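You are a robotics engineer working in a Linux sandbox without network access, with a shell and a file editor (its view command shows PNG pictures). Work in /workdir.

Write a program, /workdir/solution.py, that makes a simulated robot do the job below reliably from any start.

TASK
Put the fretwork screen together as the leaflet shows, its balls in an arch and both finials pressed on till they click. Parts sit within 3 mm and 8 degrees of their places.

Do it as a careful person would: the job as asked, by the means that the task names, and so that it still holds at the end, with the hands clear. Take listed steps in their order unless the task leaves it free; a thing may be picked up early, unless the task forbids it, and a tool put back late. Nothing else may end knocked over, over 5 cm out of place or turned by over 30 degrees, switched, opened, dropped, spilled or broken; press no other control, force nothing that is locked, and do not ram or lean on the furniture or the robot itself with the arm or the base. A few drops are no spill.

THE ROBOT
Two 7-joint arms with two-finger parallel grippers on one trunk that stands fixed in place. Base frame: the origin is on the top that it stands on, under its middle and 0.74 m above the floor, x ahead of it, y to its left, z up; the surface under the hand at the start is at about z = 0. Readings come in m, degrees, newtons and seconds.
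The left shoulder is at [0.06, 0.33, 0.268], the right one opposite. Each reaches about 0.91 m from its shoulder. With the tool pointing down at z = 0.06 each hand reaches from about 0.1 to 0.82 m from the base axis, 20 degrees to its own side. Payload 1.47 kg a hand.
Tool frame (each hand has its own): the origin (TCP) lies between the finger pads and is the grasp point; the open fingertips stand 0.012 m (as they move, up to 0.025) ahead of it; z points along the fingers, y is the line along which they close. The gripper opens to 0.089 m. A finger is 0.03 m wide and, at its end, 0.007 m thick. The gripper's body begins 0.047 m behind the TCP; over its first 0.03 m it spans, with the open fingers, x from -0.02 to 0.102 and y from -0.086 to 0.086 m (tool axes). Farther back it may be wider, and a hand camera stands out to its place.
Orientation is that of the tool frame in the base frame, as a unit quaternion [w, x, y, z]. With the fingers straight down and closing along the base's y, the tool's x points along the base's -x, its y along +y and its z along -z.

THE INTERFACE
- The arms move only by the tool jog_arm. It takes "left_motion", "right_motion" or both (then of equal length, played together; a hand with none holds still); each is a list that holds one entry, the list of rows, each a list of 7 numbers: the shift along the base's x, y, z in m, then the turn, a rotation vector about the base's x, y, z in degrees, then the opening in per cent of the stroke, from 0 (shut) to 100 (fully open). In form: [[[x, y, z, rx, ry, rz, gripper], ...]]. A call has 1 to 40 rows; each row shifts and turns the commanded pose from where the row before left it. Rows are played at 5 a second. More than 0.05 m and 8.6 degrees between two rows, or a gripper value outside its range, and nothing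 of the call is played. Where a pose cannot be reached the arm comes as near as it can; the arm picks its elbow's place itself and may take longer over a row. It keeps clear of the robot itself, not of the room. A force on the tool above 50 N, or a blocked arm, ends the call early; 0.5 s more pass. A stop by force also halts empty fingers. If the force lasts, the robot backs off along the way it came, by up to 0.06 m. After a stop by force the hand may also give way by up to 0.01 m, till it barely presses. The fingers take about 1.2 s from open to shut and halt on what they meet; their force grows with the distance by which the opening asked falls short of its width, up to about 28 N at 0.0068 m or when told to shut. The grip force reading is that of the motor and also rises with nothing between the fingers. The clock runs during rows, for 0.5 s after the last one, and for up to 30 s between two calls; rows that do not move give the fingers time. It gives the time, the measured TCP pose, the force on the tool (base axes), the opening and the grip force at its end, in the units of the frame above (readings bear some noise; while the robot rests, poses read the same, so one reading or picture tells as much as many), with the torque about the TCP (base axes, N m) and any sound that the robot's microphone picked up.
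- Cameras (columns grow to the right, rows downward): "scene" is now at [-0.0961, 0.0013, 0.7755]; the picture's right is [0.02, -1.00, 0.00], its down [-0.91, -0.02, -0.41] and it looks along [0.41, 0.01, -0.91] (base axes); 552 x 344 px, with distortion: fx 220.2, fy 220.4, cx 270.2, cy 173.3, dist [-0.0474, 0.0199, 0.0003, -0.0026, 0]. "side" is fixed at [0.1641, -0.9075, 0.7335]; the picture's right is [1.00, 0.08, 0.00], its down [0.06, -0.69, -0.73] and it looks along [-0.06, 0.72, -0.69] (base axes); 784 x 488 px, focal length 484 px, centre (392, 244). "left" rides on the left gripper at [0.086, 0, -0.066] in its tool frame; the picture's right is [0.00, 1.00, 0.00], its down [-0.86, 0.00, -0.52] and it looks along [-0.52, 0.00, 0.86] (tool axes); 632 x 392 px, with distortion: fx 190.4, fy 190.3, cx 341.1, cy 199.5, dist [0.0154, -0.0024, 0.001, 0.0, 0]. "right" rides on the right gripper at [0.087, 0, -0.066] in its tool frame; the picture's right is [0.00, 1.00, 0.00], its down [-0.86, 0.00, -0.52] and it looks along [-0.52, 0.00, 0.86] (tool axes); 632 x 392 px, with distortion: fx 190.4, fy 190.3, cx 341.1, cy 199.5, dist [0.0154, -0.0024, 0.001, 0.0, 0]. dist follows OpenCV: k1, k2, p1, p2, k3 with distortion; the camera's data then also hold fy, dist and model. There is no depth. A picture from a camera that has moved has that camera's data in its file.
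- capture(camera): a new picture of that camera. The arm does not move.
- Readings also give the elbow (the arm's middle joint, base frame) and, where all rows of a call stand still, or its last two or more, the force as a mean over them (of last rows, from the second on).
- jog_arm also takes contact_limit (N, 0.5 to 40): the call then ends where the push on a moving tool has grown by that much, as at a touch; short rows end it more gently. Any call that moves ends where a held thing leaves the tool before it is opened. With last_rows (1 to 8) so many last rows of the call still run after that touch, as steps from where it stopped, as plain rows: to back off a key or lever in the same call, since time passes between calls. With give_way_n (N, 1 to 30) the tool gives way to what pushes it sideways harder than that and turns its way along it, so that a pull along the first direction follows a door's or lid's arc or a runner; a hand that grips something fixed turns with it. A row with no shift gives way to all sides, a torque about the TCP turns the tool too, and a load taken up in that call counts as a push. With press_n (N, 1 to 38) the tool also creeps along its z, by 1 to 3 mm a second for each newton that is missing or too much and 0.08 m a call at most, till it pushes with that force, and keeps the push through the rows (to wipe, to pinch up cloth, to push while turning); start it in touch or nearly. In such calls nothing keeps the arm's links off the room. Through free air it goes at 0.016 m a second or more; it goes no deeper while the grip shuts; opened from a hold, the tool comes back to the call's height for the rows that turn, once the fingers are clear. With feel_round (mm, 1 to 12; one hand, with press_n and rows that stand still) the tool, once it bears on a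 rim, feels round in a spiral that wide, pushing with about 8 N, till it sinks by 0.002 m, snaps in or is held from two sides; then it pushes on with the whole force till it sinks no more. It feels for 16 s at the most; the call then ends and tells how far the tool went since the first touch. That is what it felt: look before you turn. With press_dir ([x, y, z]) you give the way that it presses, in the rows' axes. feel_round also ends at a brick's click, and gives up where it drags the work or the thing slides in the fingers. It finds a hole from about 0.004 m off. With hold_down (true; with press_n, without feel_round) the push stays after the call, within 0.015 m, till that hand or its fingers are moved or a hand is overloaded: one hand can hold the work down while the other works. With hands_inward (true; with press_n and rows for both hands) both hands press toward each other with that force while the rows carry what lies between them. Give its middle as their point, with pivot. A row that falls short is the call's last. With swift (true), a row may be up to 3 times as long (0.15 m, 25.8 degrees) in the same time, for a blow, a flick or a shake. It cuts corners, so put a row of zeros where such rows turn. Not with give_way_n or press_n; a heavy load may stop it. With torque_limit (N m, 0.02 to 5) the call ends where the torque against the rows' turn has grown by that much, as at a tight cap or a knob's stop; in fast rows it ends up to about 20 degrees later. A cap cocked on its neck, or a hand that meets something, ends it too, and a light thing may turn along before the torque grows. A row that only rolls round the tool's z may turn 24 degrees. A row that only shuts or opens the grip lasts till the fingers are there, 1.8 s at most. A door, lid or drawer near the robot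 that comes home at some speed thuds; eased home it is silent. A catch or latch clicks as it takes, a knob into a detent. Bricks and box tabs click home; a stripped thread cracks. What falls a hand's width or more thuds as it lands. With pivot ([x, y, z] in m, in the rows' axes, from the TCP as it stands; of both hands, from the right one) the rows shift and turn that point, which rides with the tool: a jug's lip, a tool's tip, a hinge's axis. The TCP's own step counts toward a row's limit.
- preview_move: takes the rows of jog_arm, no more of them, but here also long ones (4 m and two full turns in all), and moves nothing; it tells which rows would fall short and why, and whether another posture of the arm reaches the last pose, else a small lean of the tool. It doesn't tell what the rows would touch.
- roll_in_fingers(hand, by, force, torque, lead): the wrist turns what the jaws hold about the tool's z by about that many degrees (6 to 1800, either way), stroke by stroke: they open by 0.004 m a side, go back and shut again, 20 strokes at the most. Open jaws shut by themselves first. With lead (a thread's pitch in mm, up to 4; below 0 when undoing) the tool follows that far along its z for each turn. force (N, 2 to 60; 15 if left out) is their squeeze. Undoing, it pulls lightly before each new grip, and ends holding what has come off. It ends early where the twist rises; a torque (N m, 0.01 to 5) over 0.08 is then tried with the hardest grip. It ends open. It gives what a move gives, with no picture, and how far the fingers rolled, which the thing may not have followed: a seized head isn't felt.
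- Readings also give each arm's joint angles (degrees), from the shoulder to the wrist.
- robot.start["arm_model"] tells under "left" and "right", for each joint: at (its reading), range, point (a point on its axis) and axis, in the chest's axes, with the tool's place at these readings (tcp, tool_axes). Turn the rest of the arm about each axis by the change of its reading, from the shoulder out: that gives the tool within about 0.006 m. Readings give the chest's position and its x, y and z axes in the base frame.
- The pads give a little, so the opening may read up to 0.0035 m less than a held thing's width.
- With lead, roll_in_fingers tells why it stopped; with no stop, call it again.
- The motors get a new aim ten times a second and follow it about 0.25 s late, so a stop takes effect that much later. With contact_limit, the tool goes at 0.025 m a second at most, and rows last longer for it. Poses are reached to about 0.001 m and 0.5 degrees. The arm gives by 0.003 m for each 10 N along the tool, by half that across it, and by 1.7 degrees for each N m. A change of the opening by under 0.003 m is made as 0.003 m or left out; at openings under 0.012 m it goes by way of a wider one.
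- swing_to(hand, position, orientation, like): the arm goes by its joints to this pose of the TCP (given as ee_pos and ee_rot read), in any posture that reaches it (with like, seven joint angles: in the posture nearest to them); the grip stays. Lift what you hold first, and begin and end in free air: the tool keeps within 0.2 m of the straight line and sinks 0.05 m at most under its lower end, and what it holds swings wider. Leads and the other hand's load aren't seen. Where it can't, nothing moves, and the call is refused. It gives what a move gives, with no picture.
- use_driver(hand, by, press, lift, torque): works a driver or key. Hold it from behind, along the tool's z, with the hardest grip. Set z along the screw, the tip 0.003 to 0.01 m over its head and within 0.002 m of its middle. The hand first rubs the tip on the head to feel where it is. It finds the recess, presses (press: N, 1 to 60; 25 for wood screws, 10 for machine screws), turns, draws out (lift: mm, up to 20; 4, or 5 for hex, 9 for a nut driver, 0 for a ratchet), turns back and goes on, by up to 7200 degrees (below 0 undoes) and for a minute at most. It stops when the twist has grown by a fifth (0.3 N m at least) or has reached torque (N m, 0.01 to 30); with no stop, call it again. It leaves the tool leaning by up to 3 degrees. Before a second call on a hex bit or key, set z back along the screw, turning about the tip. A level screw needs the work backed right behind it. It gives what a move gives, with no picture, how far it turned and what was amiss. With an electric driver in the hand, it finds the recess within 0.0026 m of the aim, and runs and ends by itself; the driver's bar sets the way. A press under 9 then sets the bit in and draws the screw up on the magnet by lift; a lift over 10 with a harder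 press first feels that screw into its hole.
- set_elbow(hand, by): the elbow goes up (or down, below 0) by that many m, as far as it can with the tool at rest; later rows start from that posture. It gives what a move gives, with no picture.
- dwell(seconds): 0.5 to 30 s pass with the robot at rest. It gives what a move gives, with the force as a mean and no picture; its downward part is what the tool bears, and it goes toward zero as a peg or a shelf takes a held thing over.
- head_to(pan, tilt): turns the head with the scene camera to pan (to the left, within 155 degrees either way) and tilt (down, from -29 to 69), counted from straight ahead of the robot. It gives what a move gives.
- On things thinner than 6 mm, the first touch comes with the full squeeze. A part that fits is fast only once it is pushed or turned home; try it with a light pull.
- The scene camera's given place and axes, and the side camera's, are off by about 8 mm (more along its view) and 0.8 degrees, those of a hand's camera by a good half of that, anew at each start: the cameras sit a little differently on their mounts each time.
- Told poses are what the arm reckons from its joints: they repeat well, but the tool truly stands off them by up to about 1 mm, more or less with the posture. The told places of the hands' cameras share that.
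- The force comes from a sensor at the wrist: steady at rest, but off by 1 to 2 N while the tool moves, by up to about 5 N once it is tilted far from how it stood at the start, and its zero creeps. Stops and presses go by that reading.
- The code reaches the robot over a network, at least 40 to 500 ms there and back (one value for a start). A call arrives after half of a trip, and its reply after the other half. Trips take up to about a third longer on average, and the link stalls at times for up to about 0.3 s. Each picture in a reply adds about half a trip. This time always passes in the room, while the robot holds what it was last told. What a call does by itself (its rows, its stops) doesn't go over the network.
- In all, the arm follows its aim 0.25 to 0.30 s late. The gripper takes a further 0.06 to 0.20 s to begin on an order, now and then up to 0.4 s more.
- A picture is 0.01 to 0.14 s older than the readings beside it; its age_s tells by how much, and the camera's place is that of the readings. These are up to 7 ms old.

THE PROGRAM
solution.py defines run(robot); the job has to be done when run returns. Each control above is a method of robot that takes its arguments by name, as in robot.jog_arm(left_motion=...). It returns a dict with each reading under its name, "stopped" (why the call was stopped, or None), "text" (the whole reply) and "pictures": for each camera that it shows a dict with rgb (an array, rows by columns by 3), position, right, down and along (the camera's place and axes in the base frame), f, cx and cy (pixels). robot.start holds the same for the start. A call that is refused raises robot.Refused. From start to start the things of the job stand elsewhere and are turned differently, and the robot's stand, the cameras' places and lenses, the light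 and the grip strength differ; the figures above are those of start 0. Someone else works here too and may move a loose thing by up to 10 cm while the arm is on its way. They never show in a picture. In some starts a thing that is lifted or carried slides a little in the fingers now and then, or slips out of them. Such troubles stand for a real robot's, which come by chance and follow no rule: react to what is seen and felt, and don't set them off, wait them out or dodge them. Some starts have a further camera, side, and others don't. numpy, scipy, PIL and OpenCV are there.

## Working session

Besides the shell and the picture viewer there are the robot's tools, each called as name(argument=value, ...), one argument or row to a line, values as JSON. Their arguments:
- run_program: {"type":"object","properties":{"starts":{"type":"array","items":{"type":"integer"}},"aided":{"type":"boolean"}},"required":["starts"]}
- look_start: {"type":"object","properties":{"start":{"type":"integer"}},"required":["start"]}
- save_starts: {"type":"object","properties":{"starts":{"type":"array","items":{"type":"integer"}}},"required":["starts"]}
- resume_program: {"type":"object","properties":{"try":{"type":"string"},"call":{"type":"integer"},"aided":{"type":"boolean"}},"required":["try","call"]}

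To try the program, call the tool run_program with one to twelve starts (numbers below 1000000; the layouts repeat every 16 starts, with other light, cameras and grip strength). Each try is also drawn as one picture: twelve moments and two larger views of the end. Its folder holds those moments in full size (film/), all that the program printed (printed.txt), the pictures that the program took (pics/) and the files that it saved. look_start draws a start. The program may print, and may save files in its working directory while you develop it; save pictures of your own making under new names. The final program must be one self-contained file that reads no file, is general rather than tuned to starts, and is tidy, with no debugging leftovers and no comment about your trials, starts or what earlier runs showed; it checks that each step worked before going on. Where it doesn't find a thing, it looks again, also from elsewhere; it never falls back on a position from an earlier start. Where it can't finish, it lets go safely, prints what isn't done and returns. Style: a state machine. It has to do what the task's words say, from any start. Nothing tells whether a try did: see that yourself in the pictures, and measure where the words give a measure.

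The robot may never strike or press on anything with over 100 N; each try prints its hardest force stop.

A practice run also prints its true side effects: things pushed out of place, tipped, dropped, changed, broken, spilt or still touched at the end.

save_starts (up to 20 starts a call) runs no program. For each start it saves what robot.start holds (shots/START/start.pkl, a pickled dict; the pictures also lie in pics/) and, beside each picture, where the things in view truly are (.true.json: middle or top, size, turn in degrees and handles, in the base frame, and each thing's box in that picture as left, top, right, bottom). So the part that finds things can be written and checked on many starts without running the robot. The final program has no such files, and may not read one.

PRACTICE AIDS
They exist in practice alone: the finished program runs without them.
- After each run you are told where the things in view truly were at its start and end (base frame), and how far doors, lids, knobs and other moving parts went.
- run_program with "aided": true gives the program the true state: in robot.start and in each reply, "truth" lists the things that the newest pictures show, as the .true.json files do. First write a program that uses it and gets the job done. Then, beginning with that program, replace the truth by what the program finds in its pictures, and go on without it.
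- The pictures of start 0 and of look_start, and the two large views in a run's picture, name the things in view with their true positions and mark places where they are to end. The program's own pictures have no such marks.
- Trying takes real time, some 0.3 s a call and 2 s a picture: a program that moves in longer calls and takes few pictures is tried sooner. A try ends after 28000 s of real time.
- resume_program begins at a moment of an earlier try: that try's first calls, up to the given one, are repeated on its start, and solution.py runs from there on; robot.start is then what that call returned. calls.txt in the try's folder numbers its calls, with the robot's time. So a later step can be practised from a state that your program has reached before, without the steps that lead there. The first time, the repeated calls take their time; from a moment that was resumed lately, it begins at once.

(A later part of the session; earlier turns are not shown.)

```bash
cd /workdir; cat src/80_job.py
```

```text
# ----------------------------------------------------------------------------- the job

class Job:
    """The state machine: each state is a method that returns the next one."""
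    PATIENCE = 15       # setbacks and detours in a row that end the job
    SWEEPS = ((0.36, 40), (0.12, -40), (0.5, -70), (0.0, 70))

    def __init__(self, robot):
        self.bench = Bench()
        self.body = Body(robot, self.bench)
        self.hand = self.body.hands[0]
        self.part = self.plan = None    # the part in work and the plan to take it
        self.seat = None                # its seat; none if it is only to be moved aside
        self.spots = []                 # places to look at for missing parts
        self.sweeps = list(self.SWEEPS)
        self.setbacks = 0
        self.refusals = 0               # setbacks with the part that is now in the hand

    def run(self):
        state = self.orient
        while state:
            print(f'== {state.__name__} {self.seat and (self.seat.kind, float(self.seat.place[0, 3]))} clock {self.body.readings["clock"]} cpu {time.process_time():.0f} call {len(self.body.robot.log) - sum(entry[0] == "note" for entry in self.body.robot.log) - 1}')  # DEV
            try:
                state = state()
            except (Setback, self.body.robot.Refused) as setback:
                print(f'Setback: {setback}')
                self.setbacks += 1
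                state = self.recover
            if state and self.setbacks > self.PATIENCE:
                state = self.finish

    def use(self, hand):
        hand.other.rest()
        self.hand = hand
        return hand

    def hands_for(self, point):
        """Both hands, the one on the point's side first."""
        return sorted(self.body.hands, key=lambda hand: abs(hand.arm.shoulder[1] - point[1]))

    def looks(self, hand, viewpoints):
        """Pictures from those of some viewpoints that the hand gets to."""
        views = []
        self.use(hand).grip(STROKE)
        for viewpoint in viewpoints:
            try:
                views.append(hand.look_at(*viewpoint))
            except Setback as setback:
                print(f'A view is left out: {setback}')
        return views

    # --- getting to know the table

    def note_edges(self, views, margin):
        """Note the walls, with as much of a margin as leaves the arms where they are."""
        spheres = np.vstack([hand.spheres() for hand in self.body.hands])
        self.bench.edges = [(edge, wall, min(margin, -(apply(inverse(edge), spheres[:, :3])[:, 0] + spheres[:, 3]).max() - 0.01))
                            for edge, wall in table_edges(views)]

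    def orient(self):
        """Fold the arms out of the way and find the walls, the leaflet and the jig with the head."""
        body, bench = self.body, self.bench
        views = {camera: body.view(camera, body.robot.start['pictures'][camera]) for camera in ('scene', 'left', 'right')}
        self.note_edges([view for camera, view in views.items() if body.whites[camera][0][1] > 300], 0.025)
        for hand in body.hands:
            hand.move(shifted(hand.T, Z * max(0.33 - hand.T[2, 3], 0.01)))
        for hand in sorted(body.hands, key=lambda hand: -hand.T[1, 3] * hand.arm.mirror):
            hand.rest()
        body.call('head_to', pan=0, tilt=66)
        overview = body.view('scene')
        self.note_edges([overview], 0.025)
        bench.put('leaflet', leaflet_pose([overview]))
        strips = lattice((-0.1, 0.1, 0.01), (-0.03, 0.031, 0.06), 0.01)
        rails = [T for _, T in plank_poses([overview], 'red', SHAPES['top rail'].high, 2)]
        bench.put('bottom rail', max(rails, key=lambda T: colour_map([overview], 'pale', apply(T, strips)).mean()))
        return self.survey

    def calibrate(self, hand):
        """Look at the bottom rail from four sides; that gives its pose and the true place of the hand's camera."""
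        shape, side = SHAPES['bottom rail'], -hand.arm.mirror
        top = self.bench.rail.T[:3, 3] + shape.high * Z
        views = self.looks(hand, [(top + X * 0.03, 0.3, -90 * side, 10), (top, 0.31, 180, 25),
                                  (top, 0.31, 90 * side, 25), (top + X * 0.04, 0.3, 0, -10)])
        T = plank_poses(views, 'red', shape.high, 1, near=top, radius=0.032)[0][1]
        for reach, wobble in ((0.012, (3, 0.3)), (0.004, (0.5, 0.1))):
            for view in views:
                view.T, view.wobble = view.told @ hand.correction, np.array(wobble)
            fit = Fit(shape, T, views, (8, 8, 0.3, 0.1, 0.1, 3), reach, mount=(5, 5, 5, 0.6, 0.6, 0.6))
            T, hand.correction = fit.T, hand.correction @ fit.mount
        print(f'   calibrated {hand.side} q{fit.quality:.2f} {T[:3, 3].round(4)} {yaw_of(T):.2f}')  # DEV
        self.body.robot.note('correction', hand.side, hand.correction)  # DEV
        if len(views) < 3 or fit.quality < 0.7:
            raise Setback('the bottom rail is not clearly seen')
        hand.rail, hand.wobble = T @ flat_pose(0, 0, 0, 180 * (T[1, 0] < 0)), (0.6, 0.1)
        for view in views:
            view.T, view.wobble = view.told @ hand.correction, np.array(hand.wobble)
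        self.bench.put('bottom rail', hand.rail)
        self.bench.put('jig', hand.rail)
        return views

    def sweep(self, hand, x, twist, inner):
        """Pictures of the table on one hand's side."""
        side = -hand.arm.mirror
        end = self.bench.edges[1 if side > 0 else 2][0][1, 3]
        stations = np.linspace(self.bench.rail.T[1, 3] + side * inner, end - side * 0.14, 3)
        return self.looks(hand, [(np.array([x, y, 0.02]), 0.34, side * yaw + twist, 8) for y, yaw in zip(stations, (130, 180, -150))])

    def survey(self):
        """Find everything on the table."""
        bench, views = self.bench, []
        for hand in self.body.hands[::-1]:
            views += self.calibrate(hand) + self.sweep(hand, 0.25, 0, 0.2)
        places = upright_places(views, bench.ground((0.3, 0), 0.9, 0.004), 7, bench.screens())
        if len(places):
            middle = np.median(places, 0) * [1, 1, 0] + 0.085 * Z
            views += self.looks(self.hands_for(middle)[0], [(middle, 0.29, yaw, 35) for yaw in (130, 175, -145)])
        bench.put('leaflet', leaflet_pose(views, bench.of_kind('leaflet')[0].T[:2, 3], (0.045, 0.04), 0.003))
        self.spots = bench.review(views)
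        bench.surveyed = True
        self.body.robot.note('surveyed')  # DEV
        return self.choose

    def search(self):
        """Look for missing parts: round the places where they may be, then all over the table."""
        bench = self.bench
        if self.spots:
            spot = self.spots.pop(0) * [1, 1, 0] + 0.03 * Z
            views = self.looks(self.hands_for(spot)[0], [(spot, 0.25, yaw, 25) for yaw in (70, 180, -70)])
            bench.review(views, spot, 0.25)
        else:
            x, twist = self.sweeps.pop(0)
            hands = [self.hand, self.hand.other]
            self.spots = bench.review([view for hand in hands for view in self.sweep(hand, x, twist, 0.08)])
        if not bench.wanted(*PART_KINDS):
            self.spots = []
        return self.choose

    def lose(self, part, spot):
        """Forget where a part is, and set about finding it."""
        if part in self.bench.things:
            self.bench.things.remove(part)
        if part.seat:
            part.seat.part = None
        self.part, self.spots, self.sweeps = None, [spot], list(self.SWEEPS)

    # --- building

    def goal_at(self, hand, seat):
        poses = [hand.rail @ seat.place @ flat_pose(0, 0, 0, yaw) for yaw in range(0, 360, PINCHES[seat.kind].spin)]
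        return Goal(poses, seat.entry, *((seat.entry - 0.028, TOUCH) if seat.kind == 'ball' else (0.009, NUDGE)))

    def assign(self, part, seat):
        """Find a hand that can take a part, and bring it to the seat if there is one."""
        for hand in self.hands_for(part.middle):
            self.plan = plan(hand, part, seat and self.goal_at(hand, seat))
            if self.plan:
                self.part, self.seat, self.refusals = part, seat, 0
                return self.use(hand)
        return None

    def stays_in_reach(self, part):
        return any(plan(hand, part, extra=self.bench.finished_screen()) for hand in self.hands_for(part.middle))

    def choose(self):
        """Pick the next seat in the leaflet's order and a part for it.

        Parts that the growing screen would put out of reach are moved aside first."""
        bench, self.part = self.bench, None
        if bench.wanted(*PART_KINDS) and (self.spots or self.sweeps):
            return self.search
        for part in bench.loose('top rail', *SMALL_PARTS):
            if not part.stays_in_reach:
                part.stays_in_reach = True
                if not self.stays_in_reach(part) and self.assign(part, None):
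                    return self.fetch
        empty = [seat for seat in bench.seats if seat.part is None]
        empty = [seat for seat in empty if seat.step == empty[0].step]
        parts = sorted(bench.loose(*{seat.kind for seat in empty}),
                       key=lambda part: (part.tilt < 20, np.linalg.norm(part.middle - bench.rail.middle)))
        if not parts:
            return self.finish
        for part in parts:
            seat = max((seat for seat in empty if seat.kind == part.kind),
                       key=lambda seat: (seat.place[2, 3], np.linalg.norm(apply(bench.rail.T, seat.place[:3, 3]) - part.middle)))
            if self.assign(part, seat):
                return self.fetch
        if any(self.assign(part, None) for part in parts):
            return self.fetch
        self.part = parts[self.setbacks % len(parts)]
        raise Setback(f'there is no room to grip the {self.part.kind}')

    def fetch(self):
        take(self.hand, self.part, *self.plan)
        return self.place if self.seat else self.put_aside

    def locate(self, view):
        """The pose that the part is to have, as this close view shows its seat."""
        hand, seat, view = self.hand, self.seat, view.rigid()
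        held = hand.part.shape.solids(view.tool @ hand.hold)
        rail = Fit(SHAPES['bottom rail'], hand.rail, [view], (1.5, 1.5, 0.7, 0.2, 0.2, 0.4), 0.004,
                   self.bench.screens([self.bench.rail]) + held)
        print(f'   rail q{rail.quality:.2f} n{rail.seen} moved {1000 * (rail.T - hand.rail)[:3, 3].round(4)} turned {turn_between(hand.rail, rail.T).round(2)}')  # DEV
        self.body.robot.note('fit', 'rail', 'bottom rail', rail.T)  # DEV
        return (rail.T if rail.quality > 0.4 else hand.rail) @ seat.place

    def place(self):
        snaps = self.body.snaps
        set_down(self.hand, self.goal_at(self.hand, self.seat), self.locate)
        self.seat.part, self.part.seat = self.part, self.seat
        self.seat.home = self.seat.kind != 'finial' or self.body.snaps > snaps
        return self.check

    def sits(self, seat, views):
        """Whether the views show the seat's part within a few millimetres of its place."""
        part = seat.part
        part.T = spun(self.hand.rail @ seat.place, part.T, part.kind)
        fit = Fit(part.shape, part.T, [view.rigid() for view in views], (1.5, 1.5, 2, 1, 1, 1), 0.004, self.bench.screens([part]))
        print(f'   check {part.kind} q{fit.quality:.2f} n{fit.seen} off {1000 * (apply(fit.T, part.shape.middle) - part.middle).round(4)}')  # DEV
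        self.body.robot.note('fit', 'check', part.kind, fit.T)  # DEV
        return fit.quality > 0.4 and np.linalg.norm(apply(fit.T, part.shape.middle) - part.middle) < 0.005

    def check(self):
        """See that the part sits in its seat; a doubtful picture is followed by others from both sides."""
        seat, hand = self.seat, self.hand
        sides = [(self.part.middle, 0.2, yaw, 50) for yaw in (180, 150, 0, -150)]
        if not self.sits(seat, [hand.look()]) and not any(self.sits(seat, self.looks(hand, [side])) for side in sides):
            self.lose(self.part, self.part.middle)
            raise Setback(f'the {seat.kind} is not in its seat')
        if not seat.home:
            return self.press
        self.setbacks = 0
        return self.choose

    def press(self):
        press_home(self.hand, self.part)
        self.seat.home = True
        return self.check

    def put_aside(self):
        """Set the held part down in the open, or else where it came from, to be taken anew."""
        hand, part, self.seat = self.hand, self.part, None
        space = hand.work_space(PINCHES[part.kind].width)
        standing = part.kind in UPRIGHTS and part.tilt < 20
        goal = Goal([part.T], TENON, 0.009, NUDGE) if standing else Goal([part.T], 0, 0.009, TOUCH)
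        for T in () if standing else self.bench.free_places(part):
            middle = apply(T, part.shape.middle) * [1, 1, 0]
            spins = range(0, 360, 180 if part.kind in (*UPRIGHTS, 'top rail') else 30)
            option = Goal([flat_pose(*middle, yaw) @ shifted(T, -middle) for yaw in spins], 0, 0.009, TOUCH)
            if followable(hand, ways_to_set(hand, part, hand.hold, option), space, 3)[0] and self.stays_in_reach(Thing(part.kind, T)):
                goal = option
                break
        print('   aside', part.kind, part.T[:3, 3].round(3), '->', goal.poses[0][:3, 3].round(3))  # DEV
        set_down(hand, goal)
        self.setbacks += 1
        self.lose(part, part.middle)
        return self.choose

    # --- trouble and the end

    def recover(self):
        """Draw back from a setback and take up the job where that has left it."""
        hand, part = self.hand, self.part
        if hand.attempt is not None:
            hand.failures.append(hand.attempt)
            hand.attempt = None
        if hand.part:
            hand.play([np.zeros(6)] * 4)
            if not has_hold(hand, part):
                hand.part = None
                self.lose(part, apply(hand.T @ hand.hold, part.shape.middle))
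        elif part and not part.seat:
            self.lose(part, part.middle)
        if hand.way_out:
            hand.draw_back()
        elif self.setbacks > 1:
            hand.back_off()
        if not self.bench.surveyed:
            return self.orient
        if hand.part:
            self.refusals += 1
            return self.place if self.seat and self.refusals < 3 else self.put_aside
        return self.check if self.part else self.choose

    def finish(self):
        """Let go safely, take the hands away and tell what is not done."""
        for hand in (self.hand, self.hand.other):
            try:
                hand.draw_back()
                if hand.part:
                    hand.jog(shifted(hand.T, -Z * hand.T[2, 3]), pace=0.005, contact_limit=3)
                    hand.way_out, hand.part = (backed(hand.T, STANDOFF), hand.gap + LET_GO), None
                    hand.draw_back()
                hand.rest()
            except (Setback, self.body.robot.Refused) as setback:
                print(f'Setback: {setback}')
        undone = [f'{seat.kind} {"pressed home" if seat.part else "set in"}' for seat in self.bench.seats if not (seat.part and seat.home)]
        print(f'Not done: {", ".join(undone)}.' if undone else 'The screen is together.')


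def run(robot):
    Job(robot).run()
```

```bash
cd /workdir; cat src/50_hand.py
```

```text
# ----------------------------------------------------------------------------- the robot

REST = np.array([-12, -47, 0, 55, 0, 50, 0])
LINE_OF_SIGHT = 11      # degrees from the fingers' direction to the middle of the picture's free part


class Body:
    """The robot with its latest readings, its two hands and its head."""

    def __init__(self, robot, bench):
        self.robot, self.readings = robot, dict(robot.start)
        self.hands = [Hand(self, side, bench) for side in ('left', 'right')]
        self.whites = {}
        self.snaps = 0          # how many have been heard

    def call(self, control, **arguments):
        reply = getattr(self.robot, control)(**arguments)
        self.readings.update(reply)
        self.snaps += any(sound in str(reply.get('heard')) for sound in ('snap', 'click'))
        if reply.get('heard'):  # DEV
            print('   heard', reply['heard'])  # DEV
        return reply

    def view(self, camera, picture=None, T=None):
        picture = picture or self.robot.capture(camera=camera)['pictures'][camera]
        view = View(picture, camera_pose(picture) if T is None else T, (8, 0.8) if camera == 'scene' else (5, 0.5))
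        view.hide(np.vstack([hand.spheres() for hand in self.hands]))
        known = self.whites.setdefault(camera, [])
        known.append(view.table_colour())
        view.balance(np.median([white for white, _ in sorted(known, key=lambda item: -item[1])[:len(known) // 2 + 1]], 0))
        return view


class Hand:
    """One arm with its gripper and camera."""

    def __init__(self, body, side, bench):
        self.body, self.side, self.bench = body, side, bench
        self.arm = Arm(side, body.readings)
        self.opening = STROKE
        self.part = None                # what it holds
        self.hold = np.eye(4)           # the pose of that part in the tool frame
        self.rail = None                # the bottom rail as this hand has measured it
        self.attempt = None             # the pose at which it is trying to work
        self.failures = []              # such poses at which it went wrong
        self.way_out = None             # in a tight spot: the pose to draw back to, and the opening to let go with
        self.told_mount = inverse(self.T) @ camera_pose(body.readings['pictures'][side])
        self.correction = np.eye(4)     # from the camera's told place to its true one
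        self.wobble = (5, 0.5)

    def reading(self, name):
        return np.array(self.body.readings[f'{self.side}_{name}'], float)

    @property
    def T(self):
        return pose(self.reading('ee_pos'), Rotation.from_quat(np.roll(self.reading('ee_rot'), -1)).as_matrix())

    @property
    def posture(self):
        return self.reading('joint angles')

    @property
    def gap(self):
        return float(self.reading('finger_gap'))

    @property
    def mount(self):
        return self.told_mount @ self.correction

    @property
    def load(self):
        return None if self.part is None else moved_spheres(self.hold, self.part.shape.spheres())

    @property
    def bend(self):
        """The side to which the wrist has to stay bent; an empty hand is free."""
        return 0 if self.part is None else np.sign(self.posture[5])

    @property
    def other(self):
        return next(hand for hand in self.body.hands if hand is not self)

    def spheres(self):
        centres, radii = self.arm.spheres(self.posture, gripper_spheres(self.gap))
        return np.column_stack([centres[0], radii])

    def space(self):
        """Where the arm may go as it is, with what it holds."""
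        tool = gripper_spheres(self.gap)
        tool = tool if self.part is None else np.vstack([tool, self.load])
        return Space(self.arm, tool, self.bench.solids(), self.other.spheres(), self.bend)

    def work_space(self, gap, without=(), extra=(), bend=0):
        """Where the bare arm may go with its fingers at a gap, once the other arm rests."""
        centres, radii = self.other.arm.spheres(REST * self.other.arm.signs, gripper_spheres(STROKE))
        return Space(self.arm, gripper_spheres(gap), self.bench.solids(without) + list(extra),
                     np.column_stack([centres[0], radii]), bend or self.bend)

    def grudge(self, T):
        """The cost of trying again much as before."""
        return 120 * sum(distance(T, bad) < 0.03 and np.linalg.norm(turn_between(T, bad)) < 35 for bad in self.failures)

    # --- moving

    def play(self, rows, **options):
        """Play rows of shifts and turns; returns why they were stopped, if they were."""
        rows = [[*map(float, row), float(np.clip(100 * self.opening / STROKE, 0, 100))] for row in rows]
        for first in range(0, len(rows), 40):
            reply = self.body.call('jog_arm', **{f'{self.side}_motion': [rows[first:first + 40]]}, **options)
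            if reply['stopped']:
                print('   stopped:', reply['stopped'], self.T[:3, 3].round(4), self.reading('wrist_force'))  # DEV
                return reply['stopped']
        return None

    def jog(self, *poses, pace=0.03, settle=0, **options):
        """Move along straight lines through the poses, by pace a row at the most."""
        line = line_through([self.T, *poses], pace, min(8.0, 280 * pace))
        rows = [np.r_[b[:3, 3] - a[:3, 3], turn_between(a, b)] for a, b in zip(line, line[1:])]
        return self.play(rows + [np.zeros(6)] * settle, **options)

    def move(self, *poses, **options):
        """A jog through free air."""
        stop = self.jog(*poses, **options)
        if stop or distance(self.T, poses[-1]) > 0.008:
            raise Setback(f'the {self.side} hand did not get through: {stop or "it fell short"}')

    def trim(self, T, tolerance=0.0004):
        """Take out what a move has missed of a pose."""
        for _ in range(2):
            if distance(self.T, T) > tolerance or np.linalg.norm(turn_between(self.T, T)) > 600 * tolerance:
                self.jog(T, pace=0.01, settle=1)

    def grip(self, opening):
        if abs(opening - self.opening) > 0.001:
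            self.opening = opening
            self.play([np.zeros(6)] * 2)

    def swing(self, posture, space):
        """Go to a posture by the joints, planning anew if the arm strays; False if there is no way."""
        for _ in range(3):
            for step in space.route(self.posture, posture) or ():
                T = self.arm.tool(step)
                try:
                    reply = self.body.call('swing_to', hand=self.side, position=T[:3, 3].tolist(), like=step.tolist(),
                                           orientation=np.roll(Rotation.from_matrix(T[:3, :3]).as_quat(), 1).tolist())
                except self.body.robot.Refused:
                    print('   swing refused', step.round())  # DEV
                    return False
                if reply['stopped']:
                    raise Setback(f'the {self.side} arm was stopped: {reply["stopped"]}')
                if np.array_equal(step, posture):
                    return True
                if np.abs(self.posture - step).max() > 12:
                    break
            else:
                break
        return False

    def rest(self):
        posture = REST * self.arm.signs
        for _ in range(3):
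            if np.abs(self.posture - posture).max() < 15 or self.swing(posture, self.space()):
                return
            self.back_off()
        raise Setback(f'no clear way for the {self.side} arm to its rest')

    def draw_back(self):
        """Leave a tight spot by the way out that was noted on the way in."""
        if self.way_out:
            (T, opening), self.way_out = self.way_out, None
            if opening:
                self.grip(opening)
            if self.jog(T, pace=0.008, settle=1):
                raise Setback(f'the {self.side} hand was stopped as it drew back')

    def back_off(self, length=0.05):
        """Leave a tight spot by the straight way that is clearest."""
        space, back = self.space(), -self.T[:3, 2]
        ways = [back, Z, unit(back + Z), *unit(ring(6) + Z), *ring(6)]
        goals = [shifted(self.T, length * way) for way in ways]
        gaps = [space.tool_gaps(line_through([self.T, goal], 0.008)[1:]).mean() - 0.0005 * i
                + min(space.line_gap(self.posture, [self.T, goal], False), 0) for i, goal in enumerate(goals)]
        self.jog(goals[int(np.argmax(gaps))], pace=0.005, contact_limit=12)

    def jog_way(self, line, space, approach):
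        """The cheapest clear jog to the start of a line that can then go on along it: (cost, poses) or None."""
        here, there = self.T, line[0]
        if np.linalg.norm(turn_between(here, there)) > 170:
            return None
        ends = space.tool_gaps([here, there])
        for lift, bulge in ((None, 0), (0, 0), (0.04, 0), (0.09, 0), (0.15, 0), (0.04, 0.08), (0.15, 0.08), (0.23, 0.04)):
            via = []
            if lift is not None:
                height = max(here[2, 3], there[2, 3]) + lift
                via = [shifted(T, Z * (height - T[2, 3])) for T in (here, there)]
                via.insert(1, shifted(between(*via, 0.5), X * bulge))
            poses = line_through([here, *via, there], 0.012, 6)
            away = [np.linalg.norm(poses[:, :3, 3] - T[:3, 3], axis=1) for T in (here, there)]
            need = np.minimum(np.minimum(*(gap - 0.001 + 0.15 * d for gap, d in zip(ends, away))), space.TRAVEL_MARGIN)
            if np.all(space.tool_gaps(poses) >= need):
                travel = self.arm.follow(self.posture, np.concatenate([poses[::2], [there]]))[0]
                if not np.all(self.arm.slack(travel) > 3) or np.abs(np.diff(travel, axis=0)).max() > 25:
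                    return None
                gaps = space.gaps(travel, False)
                if gaps.min() > min(0.004, gaps[0] - 0.001):
                    onward = self.arm.follow(travel[-1], line_through(line))[0]
                    if not np.all(self.arm.slack(onward) > 3) or approach.gaps(onward, False).min() <= 0:
                        return None
                    effort = space.effort(travel[1:], travel[:-1]).sum()
                    return 0.6 * effort + approach.strain(onward, approach.gaps(onward, False)).max(), via + [there]
        return None

    def go(self, choices, approach=None, patience=6):
        """Go to the start of the best of some lines of poses, given as (cost, line); returns its index.

        approach is the space in which the line itself will be followed."""
        space, ways = self.space(), []
        approach = approach or space
        for tried, i in enumerate(np.argsort([cost for cost, _ in choices], kind='stable')[:60]):
            cost, line = choices[i]
            if len(ways) > 2 and (tried >= patience or cost + 40 > min(way[0] for way in ways)):
                break
            jog = self.jog_way(line, space, approach)
            if jog:
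                ways.append((cost + jog[0], i, None))
            if not jog or jog[0] > 150:
                ways += [(cost + effort + (80 if self.part is None else 200), i, posture)
                         for effort, posture in approach.postures_for(line, self.posture)[:2]]
        for _, i, posture in sorted(ways, key=lambda way: way[0])[:6]:
            if posture is None:
                jog = self.jog_way(choices[i][1], space, approach)
                if not jog:
                    continue
                self.move(*jog[1], pace=0.045 if self.part is None else 0.03, settle=1)
            elif space.gaps(posture)[0] <= 0 or not self.swing(posture, space):
                continue
            if approach.line_gap(self.posture, choices[i][1], False) > -0.003:
                return i
        raise Setback(f'the {self.side} hand cannot get there')

    # --- looking

    def look(self):
        view = self.body.view(self.side, T=self.T @ self.mount)
        view.tool, view.told, view.wobble = self.T, self.T @ self.told_mount, np.array(self.wobble)
        return view

    def steady_look(self):
        self.play([np.zeros(6)])
        return self.look()

    def viewpoint(self, target, reach, yaw, tilt):
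        """The tool pose whose camera sees the target from a distance, tilted from straight down towards yaw."""
        R = tool_axes(yaw, tilt - LINE_OF_SIGHT)
        sight = np.sin(np.radians(tilt)) * heading(yaw) - np.cos(np.radians(tilt)) * Z
        return pose(target - reach * sight - R @ self.mount[:3, 3], R)

    def look_at(self, target, reach, yaw, tilt, leeway=1.0, without=()):
        """Take a picture of a point from as near the wished viewpoint as the arm gets with a free line of sight."""
        space = self.space()
        options = [(abs(a) / leeway + 3 * abs(b) + 400 * (r - 1), self.viewpoint(target, reach * r, yaw + a, tilt + b))
                   for a in range(-180, 180, 20) for b in (0, -15, 15) for r in (1, 1.2, 1.45)]
        poses = np.array([T for _, T in options])
        eyes = (poses @ self.mount)[:, :3, 3]
        screens = self.bench.screens(without) + [rod(self.arm.shoulder * [1, s, 0], self.arm.shoulder * [1, s, 1], 0.05) for s in (-1, 1)]
        usable = (space.tool_gaps(poses) > 0.015) & ~hidden(target, eyes, [s for s in screens if s.distances(target) > 0.004])
        self.go([(3 * cost, [T]) for (cost, T), good in zip(options, usable) if good], patience=3)
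        return self.steady_look()
```

```bash
cd /workdir; cat src/60_bench.py
```

```text
# ----------------------------------------------------------------------------- what is on the table

TALLEST_PART = 0.19
LEAFLET_HEIGHT = 0.265
UPRIGHTS = (*SHOULDERS, 'post')
SMALL_PARTS = ('ball', 'finial')
PART_KINDS = (*UPRIGHTS, *SMALL_PARTS, 'top rail')
CONVINCING = 0.5        # the least quality of a fit that counts as seeing a thing


class Thing:
    """A part or a fixture; seat is where on the screen it has been set in."""

    def __init__(self, kind, T, quality=1.0):
        self.kind, self.T, self.quality, self.seat = kind, T, quality, None
        self.stays_in_reach = False     # known to be within reach when the screen stands

    @property
    def shape(self):
        return SHAPES[self.kind]

    @property
    def middle(self):
        return apply(self.T, self.shape.middle)

    @property
    def tilt(self):
        tilt = angle(self.T[:3, 2], Z)
        return min(tilt, 180 - tilt) if self.kind in ('ball', 'top rail') else tilt

    def solids(self):
        return self.shape.solids(self.T, 0.006 if self.kind == 'leaflet' else 0.0)


class Seat:
    """A part's place on the screen; entry is how far above it the part first meets what takes it."""

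    def __init__(self, step, kind, x, height, entry):
        self.step, self.kind, self.entry = step, kind, entry
        self.place = pose((x / 1000, 0, height))
        self.part = None
        self.home = False       # whether that part needs no more pressing


def leaflet_seats():
    """The leaflet's steps: spindles in an arch, posts, balls, top rail, finials."""
    arch = ('low spindle', 'middle spindle', 'high spindle', 'middle spindle', 'low spindle')
    return ([Seat(0, kind, x, 0.007, TENON) for kind, x in zip(arch, SPINDLE_HOLES)]
            + [Seat(1, 'post', x, 0.007, TENON) for x in POST_HOLES]
            + [Seat(2, 'ball', x, 0.007 + SHOULDERS[kind] / 1000, 0.157 - SHOULDERS[kind] / 1000) for kind, x in zip(arch, SPINDLE_HOLES)]
            + [Seat(3, 'top rail', 0, 0.151, 0.032)]
            + [Seat(4, 'finial', x, 0.169, 0.014) for x in POST_HOLES])


class Bench:
    """What is known of the table and of the things on it."""

    def __init__(self):
        self.edges = []         # of the table: (pose, is a wall, margin)
        self.things = []
        self.seats = leaflet_seats()
        self.surveyed = False

    def of_kind(self, *kinds):
        return [thing for thing in self.things if thing.kind in kinds]

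    def loose(self, *kinds):
        return [thing for thing in self.of_kind(*kinds) if thing.seat is None]

    def wanted(self, *kinds):
        """The kind of each part that the screen still lacks and whose place is not known."""
        return [kind for kind in kinds for _ in range(sum(seat.kind == kind for seat in self.seats) - len(self.of_kind(kind)))]

    def put(self, kind, T):
        """Note the pose of a thing of which there is only one."""
        self.things = [thing for thing in self.things if thing.kind != kind] + [Thing(kind, T)]

    @property
    def rail(self):
        return self.of_kind('bottom rail')[0]

    def room(self):
        walls = [Solid(edge @ pose(X * (0.25 - margin)), (0.5, 4, 4)) for edge, wall, margin in self.edges if wall]
        return [slab((-0.3, -1.2, -0.2), (1.0, 1.2, 0))] + walls + MAST

    def screens(self, without=()):
        """What can stand in the way of a look."""
        return MAST + [solid for thing in self.things if thing not in without and thing.kind != 'peg' for solid in thing.solids()]

    def solids(self, without=()):
        """What can stand in the way of a move."""
        if self.surveyed:
            return self.room() + [solid for thing in self.things if thing not in without for solid in thing.solids()]
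        leaflets = [solid for thing in self.of_kind('leaflet') for solid in thing.shape.solids(thing.T, 0.03)]
        return self.room() + [slab((0.05, -1, 0), (0.7, 1, TALLEST_PART))] + (leaflets or [slab((0.4, -1, 0), (0.7, 1, LEAFLET_HEIGHT + 0.01))])

    def finished_screen(self):
        return [solid for seat in self.seats for solid in SHAPES[seat.kind].solids(self.rail.T @ seat.place)]

    def covers(self, thing, points, margin=0.0):
        """Which points lie over or under a flat thing."""
        return np.any([solid.distances(points * [1, 1, 0] + Z * solid.T[2, 3]) < margin for solid in thing.solids()], 0)

    def ground(self, near, radius, step):
        """Points on the table, and on the boards that lie on it, round a place."""
        points = lattice((-0.17, 0.65, step), (-0.9, 0.9, step), 0).reshape(-1, 3)
        points = points[np.linalg.norm(points[:, :2] - near[:2], axis=1) < radius]
        for edge, _, _ in self.edges:
            points = points[apply(inverse(edge), points)[:, 0] < 0.01]
        for thing in self.of_kind('board', 'block', 'jig'):
            points[self.covers(thing, points), 2] = thing.shape.high[2]
        return points

    # --- reading pictures

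    def fit(self, thing, views, shift=3.0, T=None, shape=None):
        """Fit a thing that lies about, or another pose or shape in its stead; it may be off by shift mm."""
        T, shape = thing.T if T is None else T, shape or thing.shape
        if thing.kind in SMALL_PARTS:
            spread, pivot = (shift, shift, 1.5, 8, 8, 8), None
        elif thing.kind in UPRIGHTS and thing.tilt < 20:
            spread, pivot = (shift, shift, 0.5, 0.5, 0.5, 6), T[:3, 3]
        elif thing.kind in UPRIGHTS or thing.tilt > 2:
            spread, pivot = (shift, shift, 3, 4, 4, 4), None
        else:
            spread, pivot = (shift, shift, 0.3, 0.1, 0.1, 0.5 * shift), None
        return Fit(shape, T, views, spread, 0.0013 * shift, self.screens([thing]), pivot)

    def find_plank(self, kind, views, near=(0.3, 0), radius=0.9):
        """Look for the top rail, the board or the block."""
        shape, best = SHAPES[kind], None
        others = [thing for thing in self.things if thing.kind != kind]
        covered = [solid for thing in others for solid in thing.shape.solids(thing.T, 0.002) if thing.kind not in ('jig', 'peg')]
        for score, T in plank_poses(views, shape.colour, shape.high, 2, covered, near, radius):
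            thing = Thing(kind, T)
            fit = self.fit(thing, witnesses(views, thing.middle + 0.015 * Z, self.screens(self.of_kind(*UPRIGHTS, kind)), 5), 7)
            print(f'   {kind} {score:.2f} q{fit.quality:.2f} {fit.T[:2, 3].round(3)}')  # DEV
            if score > 0.3 and fit.quality > 0.3 and (best is None or score + fit.quality > best[0]):
                best = (score + fit.quality, fit.T)
        if best:
            self.put(kind, best[1])

    def find_block(self, views):
        """The full block lies under the middle of the uprights, along their rows."""
        places = np.array([thing.T[:2, 3] for thing in self.loose(*UPRIGHTS) if thing.tilt < 20])
        if len(places) > 3:
            along = np.linalg.svd(places - places.mean(0))[2][0]
            self.put('block', axis_pose((*places.mean(0), 0), Z, (*along, 0)))
            self.find_plank('block', views, places.mean(0), 0.012)

    def find_pegs(self, views):
        """The board may lie either way round; its pegs tell which."""
        for board in self.of_kind('board'):
            ways = [apply(board.T @ flat_pose(0, 0, 0, yaw), np.array(PEGS) / 1000) for yaw in (0, 180)]
            places = max(ways, key=lambda way: sightings(views, SHAPES['peg'], [Z], way + 0.005 * Z).sum())
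            self.things = [thing for thing in self.things if thing.kind != 'peg'] + [Thing('peg', pose(place)) for place in places]

    def find_uprights(self, views, near=(0.3, 0), radius=0.9):
        """Look for the spindles and posts that are wanted, standing in the block."""
        kinds = self.wanted(*UPRIGHTS)
        places = self.ground(near, radius, 0.004) * [1, 1, 0]
        for thing in self.of_kind(*UPRIGHTS, 'leaflet', 'bottom rail'):
            places = places[~self.covers(thing, places, 0.015)]
        found = [Thing('high spindle', pose(place + 0.007 * Z))
                 for place in upright_places(views, places, len(kinds), self.screens(self.of_kind('block')))]
        self.things += found
        for shift in (6, 3):
            fits = [self.upright_fits(thing, views, shift) for thing in found]
            costs = np.array([[-fit[kind].quality for kind in kinds] for fit in fits]).reshape(len(found), len(kinds))
            for i, j in zip(*linear_sum_assignment(costs)):
                found[i].kind, found[i].T, found[i].quality = kinds[j], fits[i][kinds[j]].T, -costs[i, j]
        for thing, fit in zip(found, fits):  # DEV
            print('   upright', thing.kind, thing.T[:2, 3].round(4), [round(f.quality, 2) for f in fit.values()], round(yaw_of(thing.T) % 90))  # DEV
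        self.things = [thing for thing in self.things if thing not in found or thing.quality > 0.45]

    def upright_fits(self, thing, views, shift):
        views = witnesses(views, thing.middle, MAST, 6)
        fits = {kind: self.fit(thing, views, shift, shape=SHAPES[kind]) for kind in SHOULDERS}
        posts = [self.fit(thing, views, shift, thing.T @ flat_pose(0, 0, 0, yaw), SHAPES['post']) for yaw in (0, 22, 45, 68)]
        return {**fits, 'post': max(posts, key=lambda fit: fit.quality)}

    def find_fallen(self, views, near=(0.3, 0), radius=0.9):
        """Look for wanted spindles and posts that lie on their sides."""
        for kind in self.wanted(*UPRIGHTS):
            shape, fits = SHAPES[kind], []
            covered = [solid for thing in self.things if thing.shape.colour != 'pale' for solid in thing.shape.solids(thing.T, 0.003)]
            for floor in (0, 0.012, 0.026):
                height = floor + shape.high[0]
                for score, T in plank_poses(views, 'red', (shape.middle[2], 0.8 * shape.high[0], height), 2, covered, near, radius):
                    for axis in (T[:3, 0], -T[:3, 0]) * (score > 0.3):
                        thing = Thing(kind, shape.centred(T[:3, 3] + height * Z, axis, Z))
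                        thing.T = self.fit(thing, witnesses(views, thing.middle, self.screens(), 5), 7).T
                        fits.append(self.fit(thing, witnesses(views, thing.middle, self.screens(), 5)))
            best = max(fits, key=lambda fit: fit.quality, default=None)
            if best and best.quality > CONVINCING:
                self.things.append(Thing(kind, best.T, best.quality))

    def find_small_parts(self, views, near=(0.3, 0), radius=0.9):
        """Look for the balls and finials that are wanted; returns the places of doubtful ones."""
        screens, places = self.screens(), self.ground(near, radius, 0.0025)
        for thing in self.things:
            if thing.kind not in ('board', 'block', 'jig', 'peg') and thing.shape.solids(thing.T)[0].low[2] < 0.03:
                places = places[~self.covers(thing, places, 0.008 if thing.kind != 'leaflet' else -0.03)]
        places = places[colour_map(views, 'pale', places + 0.017 * Z, screens) > 0.2]
        guesses = []
        for kind, axes, height in (('ball', [Z], 0.0165), ('finial', [Z], 0.02), ('finial', unit(ring(18) - 0.1 * Z), 0.0125)):
            if self.wanted(kind):
                scores = sightings(views, SHAPES[kind], axes, places + height * Z, screens)
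                guesses += [(kind, places[i] + height * Z, axes[scores[i].argmax()])
                            for i in peaks(places, scores.max(1, initial=0), 0.02, 0.2, 4 + len(self.wanted(*SMALL_PARTS)))]
        found = [self.small_part(kind, middle, axis, witnesses(views, middle, screens, 5)) for kind, middle, axis in guesses]
        doubtful = []
        for thing in sorted(found, key=lambda thing: -thing.quality):
            apart = all(np.linalg.norm(other.middle - thing.middle) > 0.024 for other in self.of_kind(*SMALL_PARTS) + doubtful)
            if apart and thing.quality > 0.3:  # DEV
                print('   small', thing.kind, thing.middle.round(4), round(thing.tilt), round(thing.quality, 2))  # DEV
            if apart and thing.quality > 0.3 and self.wanted(thing.kind):
                (self.things if thing.quality > CONVINCING else doubtful).append(thing)
        return [thing.middle for thing in doubtful[:2]]

    def small_part(self, kind, middle, axis, views):
        """Make the best of a guess at a ball or a finial."""
        axes = [hole_axis(views, middle, dome(7.5))[0]] if kind == 'ball' else [axis, axis * [-1, -1, 1]][:1 + (axis[2] < 0.5)]
        things = [Thing(kind, SHAPES[kind].centred(middle, axis)) for axis in axes]
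        fit = max((self.fit(thing, views) for thing in things), key=lambda fit: fit.quality)
        return Thing(kind, fit.T, fit.quality)

    def review(self, views, near=(0.3, 0), radius=0.9):
        """Forget what the views no longer bear out round a place, and look for all that is missing there.

        Returns the places that are worth a closer look."""
        for thing in self.loose(*PART_KINDS, 'block', 'board'):
            seen = witnesses(views, thing.middle + 0.003 * Z, self.screens([thing]))
            if np.linalg.norm(thing.middle[:2] - near[:2]) < radius and len(seen) > 1:
                fit = self.fit(thing, seen)
                print(f'   review {thing.kind} {thing.middle.round(3)} q{fit.quality:.2f}')  # DEV
                if fit.quality < 0.35:
                    self.things.remove(thing)
        if self.wanted(*UPRIGHTS):
            self.find_uprights(views, near, radius)
        if not self.of_kind('block'):
            self.find_block(views)
        for kind in ('top rail', 'block', 'board'):
            if not self.of_kind(kind):
                self.find_plank(kind, views, near, radius)
                if kind == 'board':
                    self.find_pegs(views)
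        self.find_fallen(views, near, radius)
        return self.find_small_parts(views, near, radius) if self.wanted(*SMALL_PARTS) else []

    def free_places(self, part):
        """Poses on the bare table at which a part would lie as it does now, but in the open; the best first."""
        places = self.ground(part.middle, 0.4, 0.02)
        for edge, _, _ in self.edges:
            places = places[apply(inverse(edge), places)[:, 0] < -0.12]
        places, room = places[(places[:, 2] == 0) & (places[:, 0] > self.rail.T[0, 3])], 0.05
        floor = self.ground(part.middle, 0.005, 0.004)[:, 2].max(initial=0)
        yaws = (0, yaw_of(self.rail.T) - yaw_of(part.T))[:1 + (part.kind == 'top rail')]
        lying = [flat_pose(0, 0, -floor, yaw) @ shifted(part.T, -part.middle * [1, 1, 0]) for yaw in yaws]
        poses = np.array([shifted(T, place) for T in lying for place in places])
        spheres = part.shape.spheres()
        centres = spheres[:, :3] @ np.swapaxes(poses[:, :3, :3], 1, 2) + poses[:, None, :3, 3]
        others = room + clearance(centres, spheres[:, 3] + room, self.solids([part])[1:])
        screen = room + clearance(centres, spheres[:, 3] + room, self.finished_screen())
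        costs = np.linalg.norm((poses[:, :3, 3] - part.T[:3, 3])[:, :2], axis=1) - 8 * np.minimum(others, 0.05) - 8 * screen
        return poses[peaks(poses[:, :3, 3], np.where(others > 0.012, -costs, -np.inf), 0.03, -np.inf, 6)]
```

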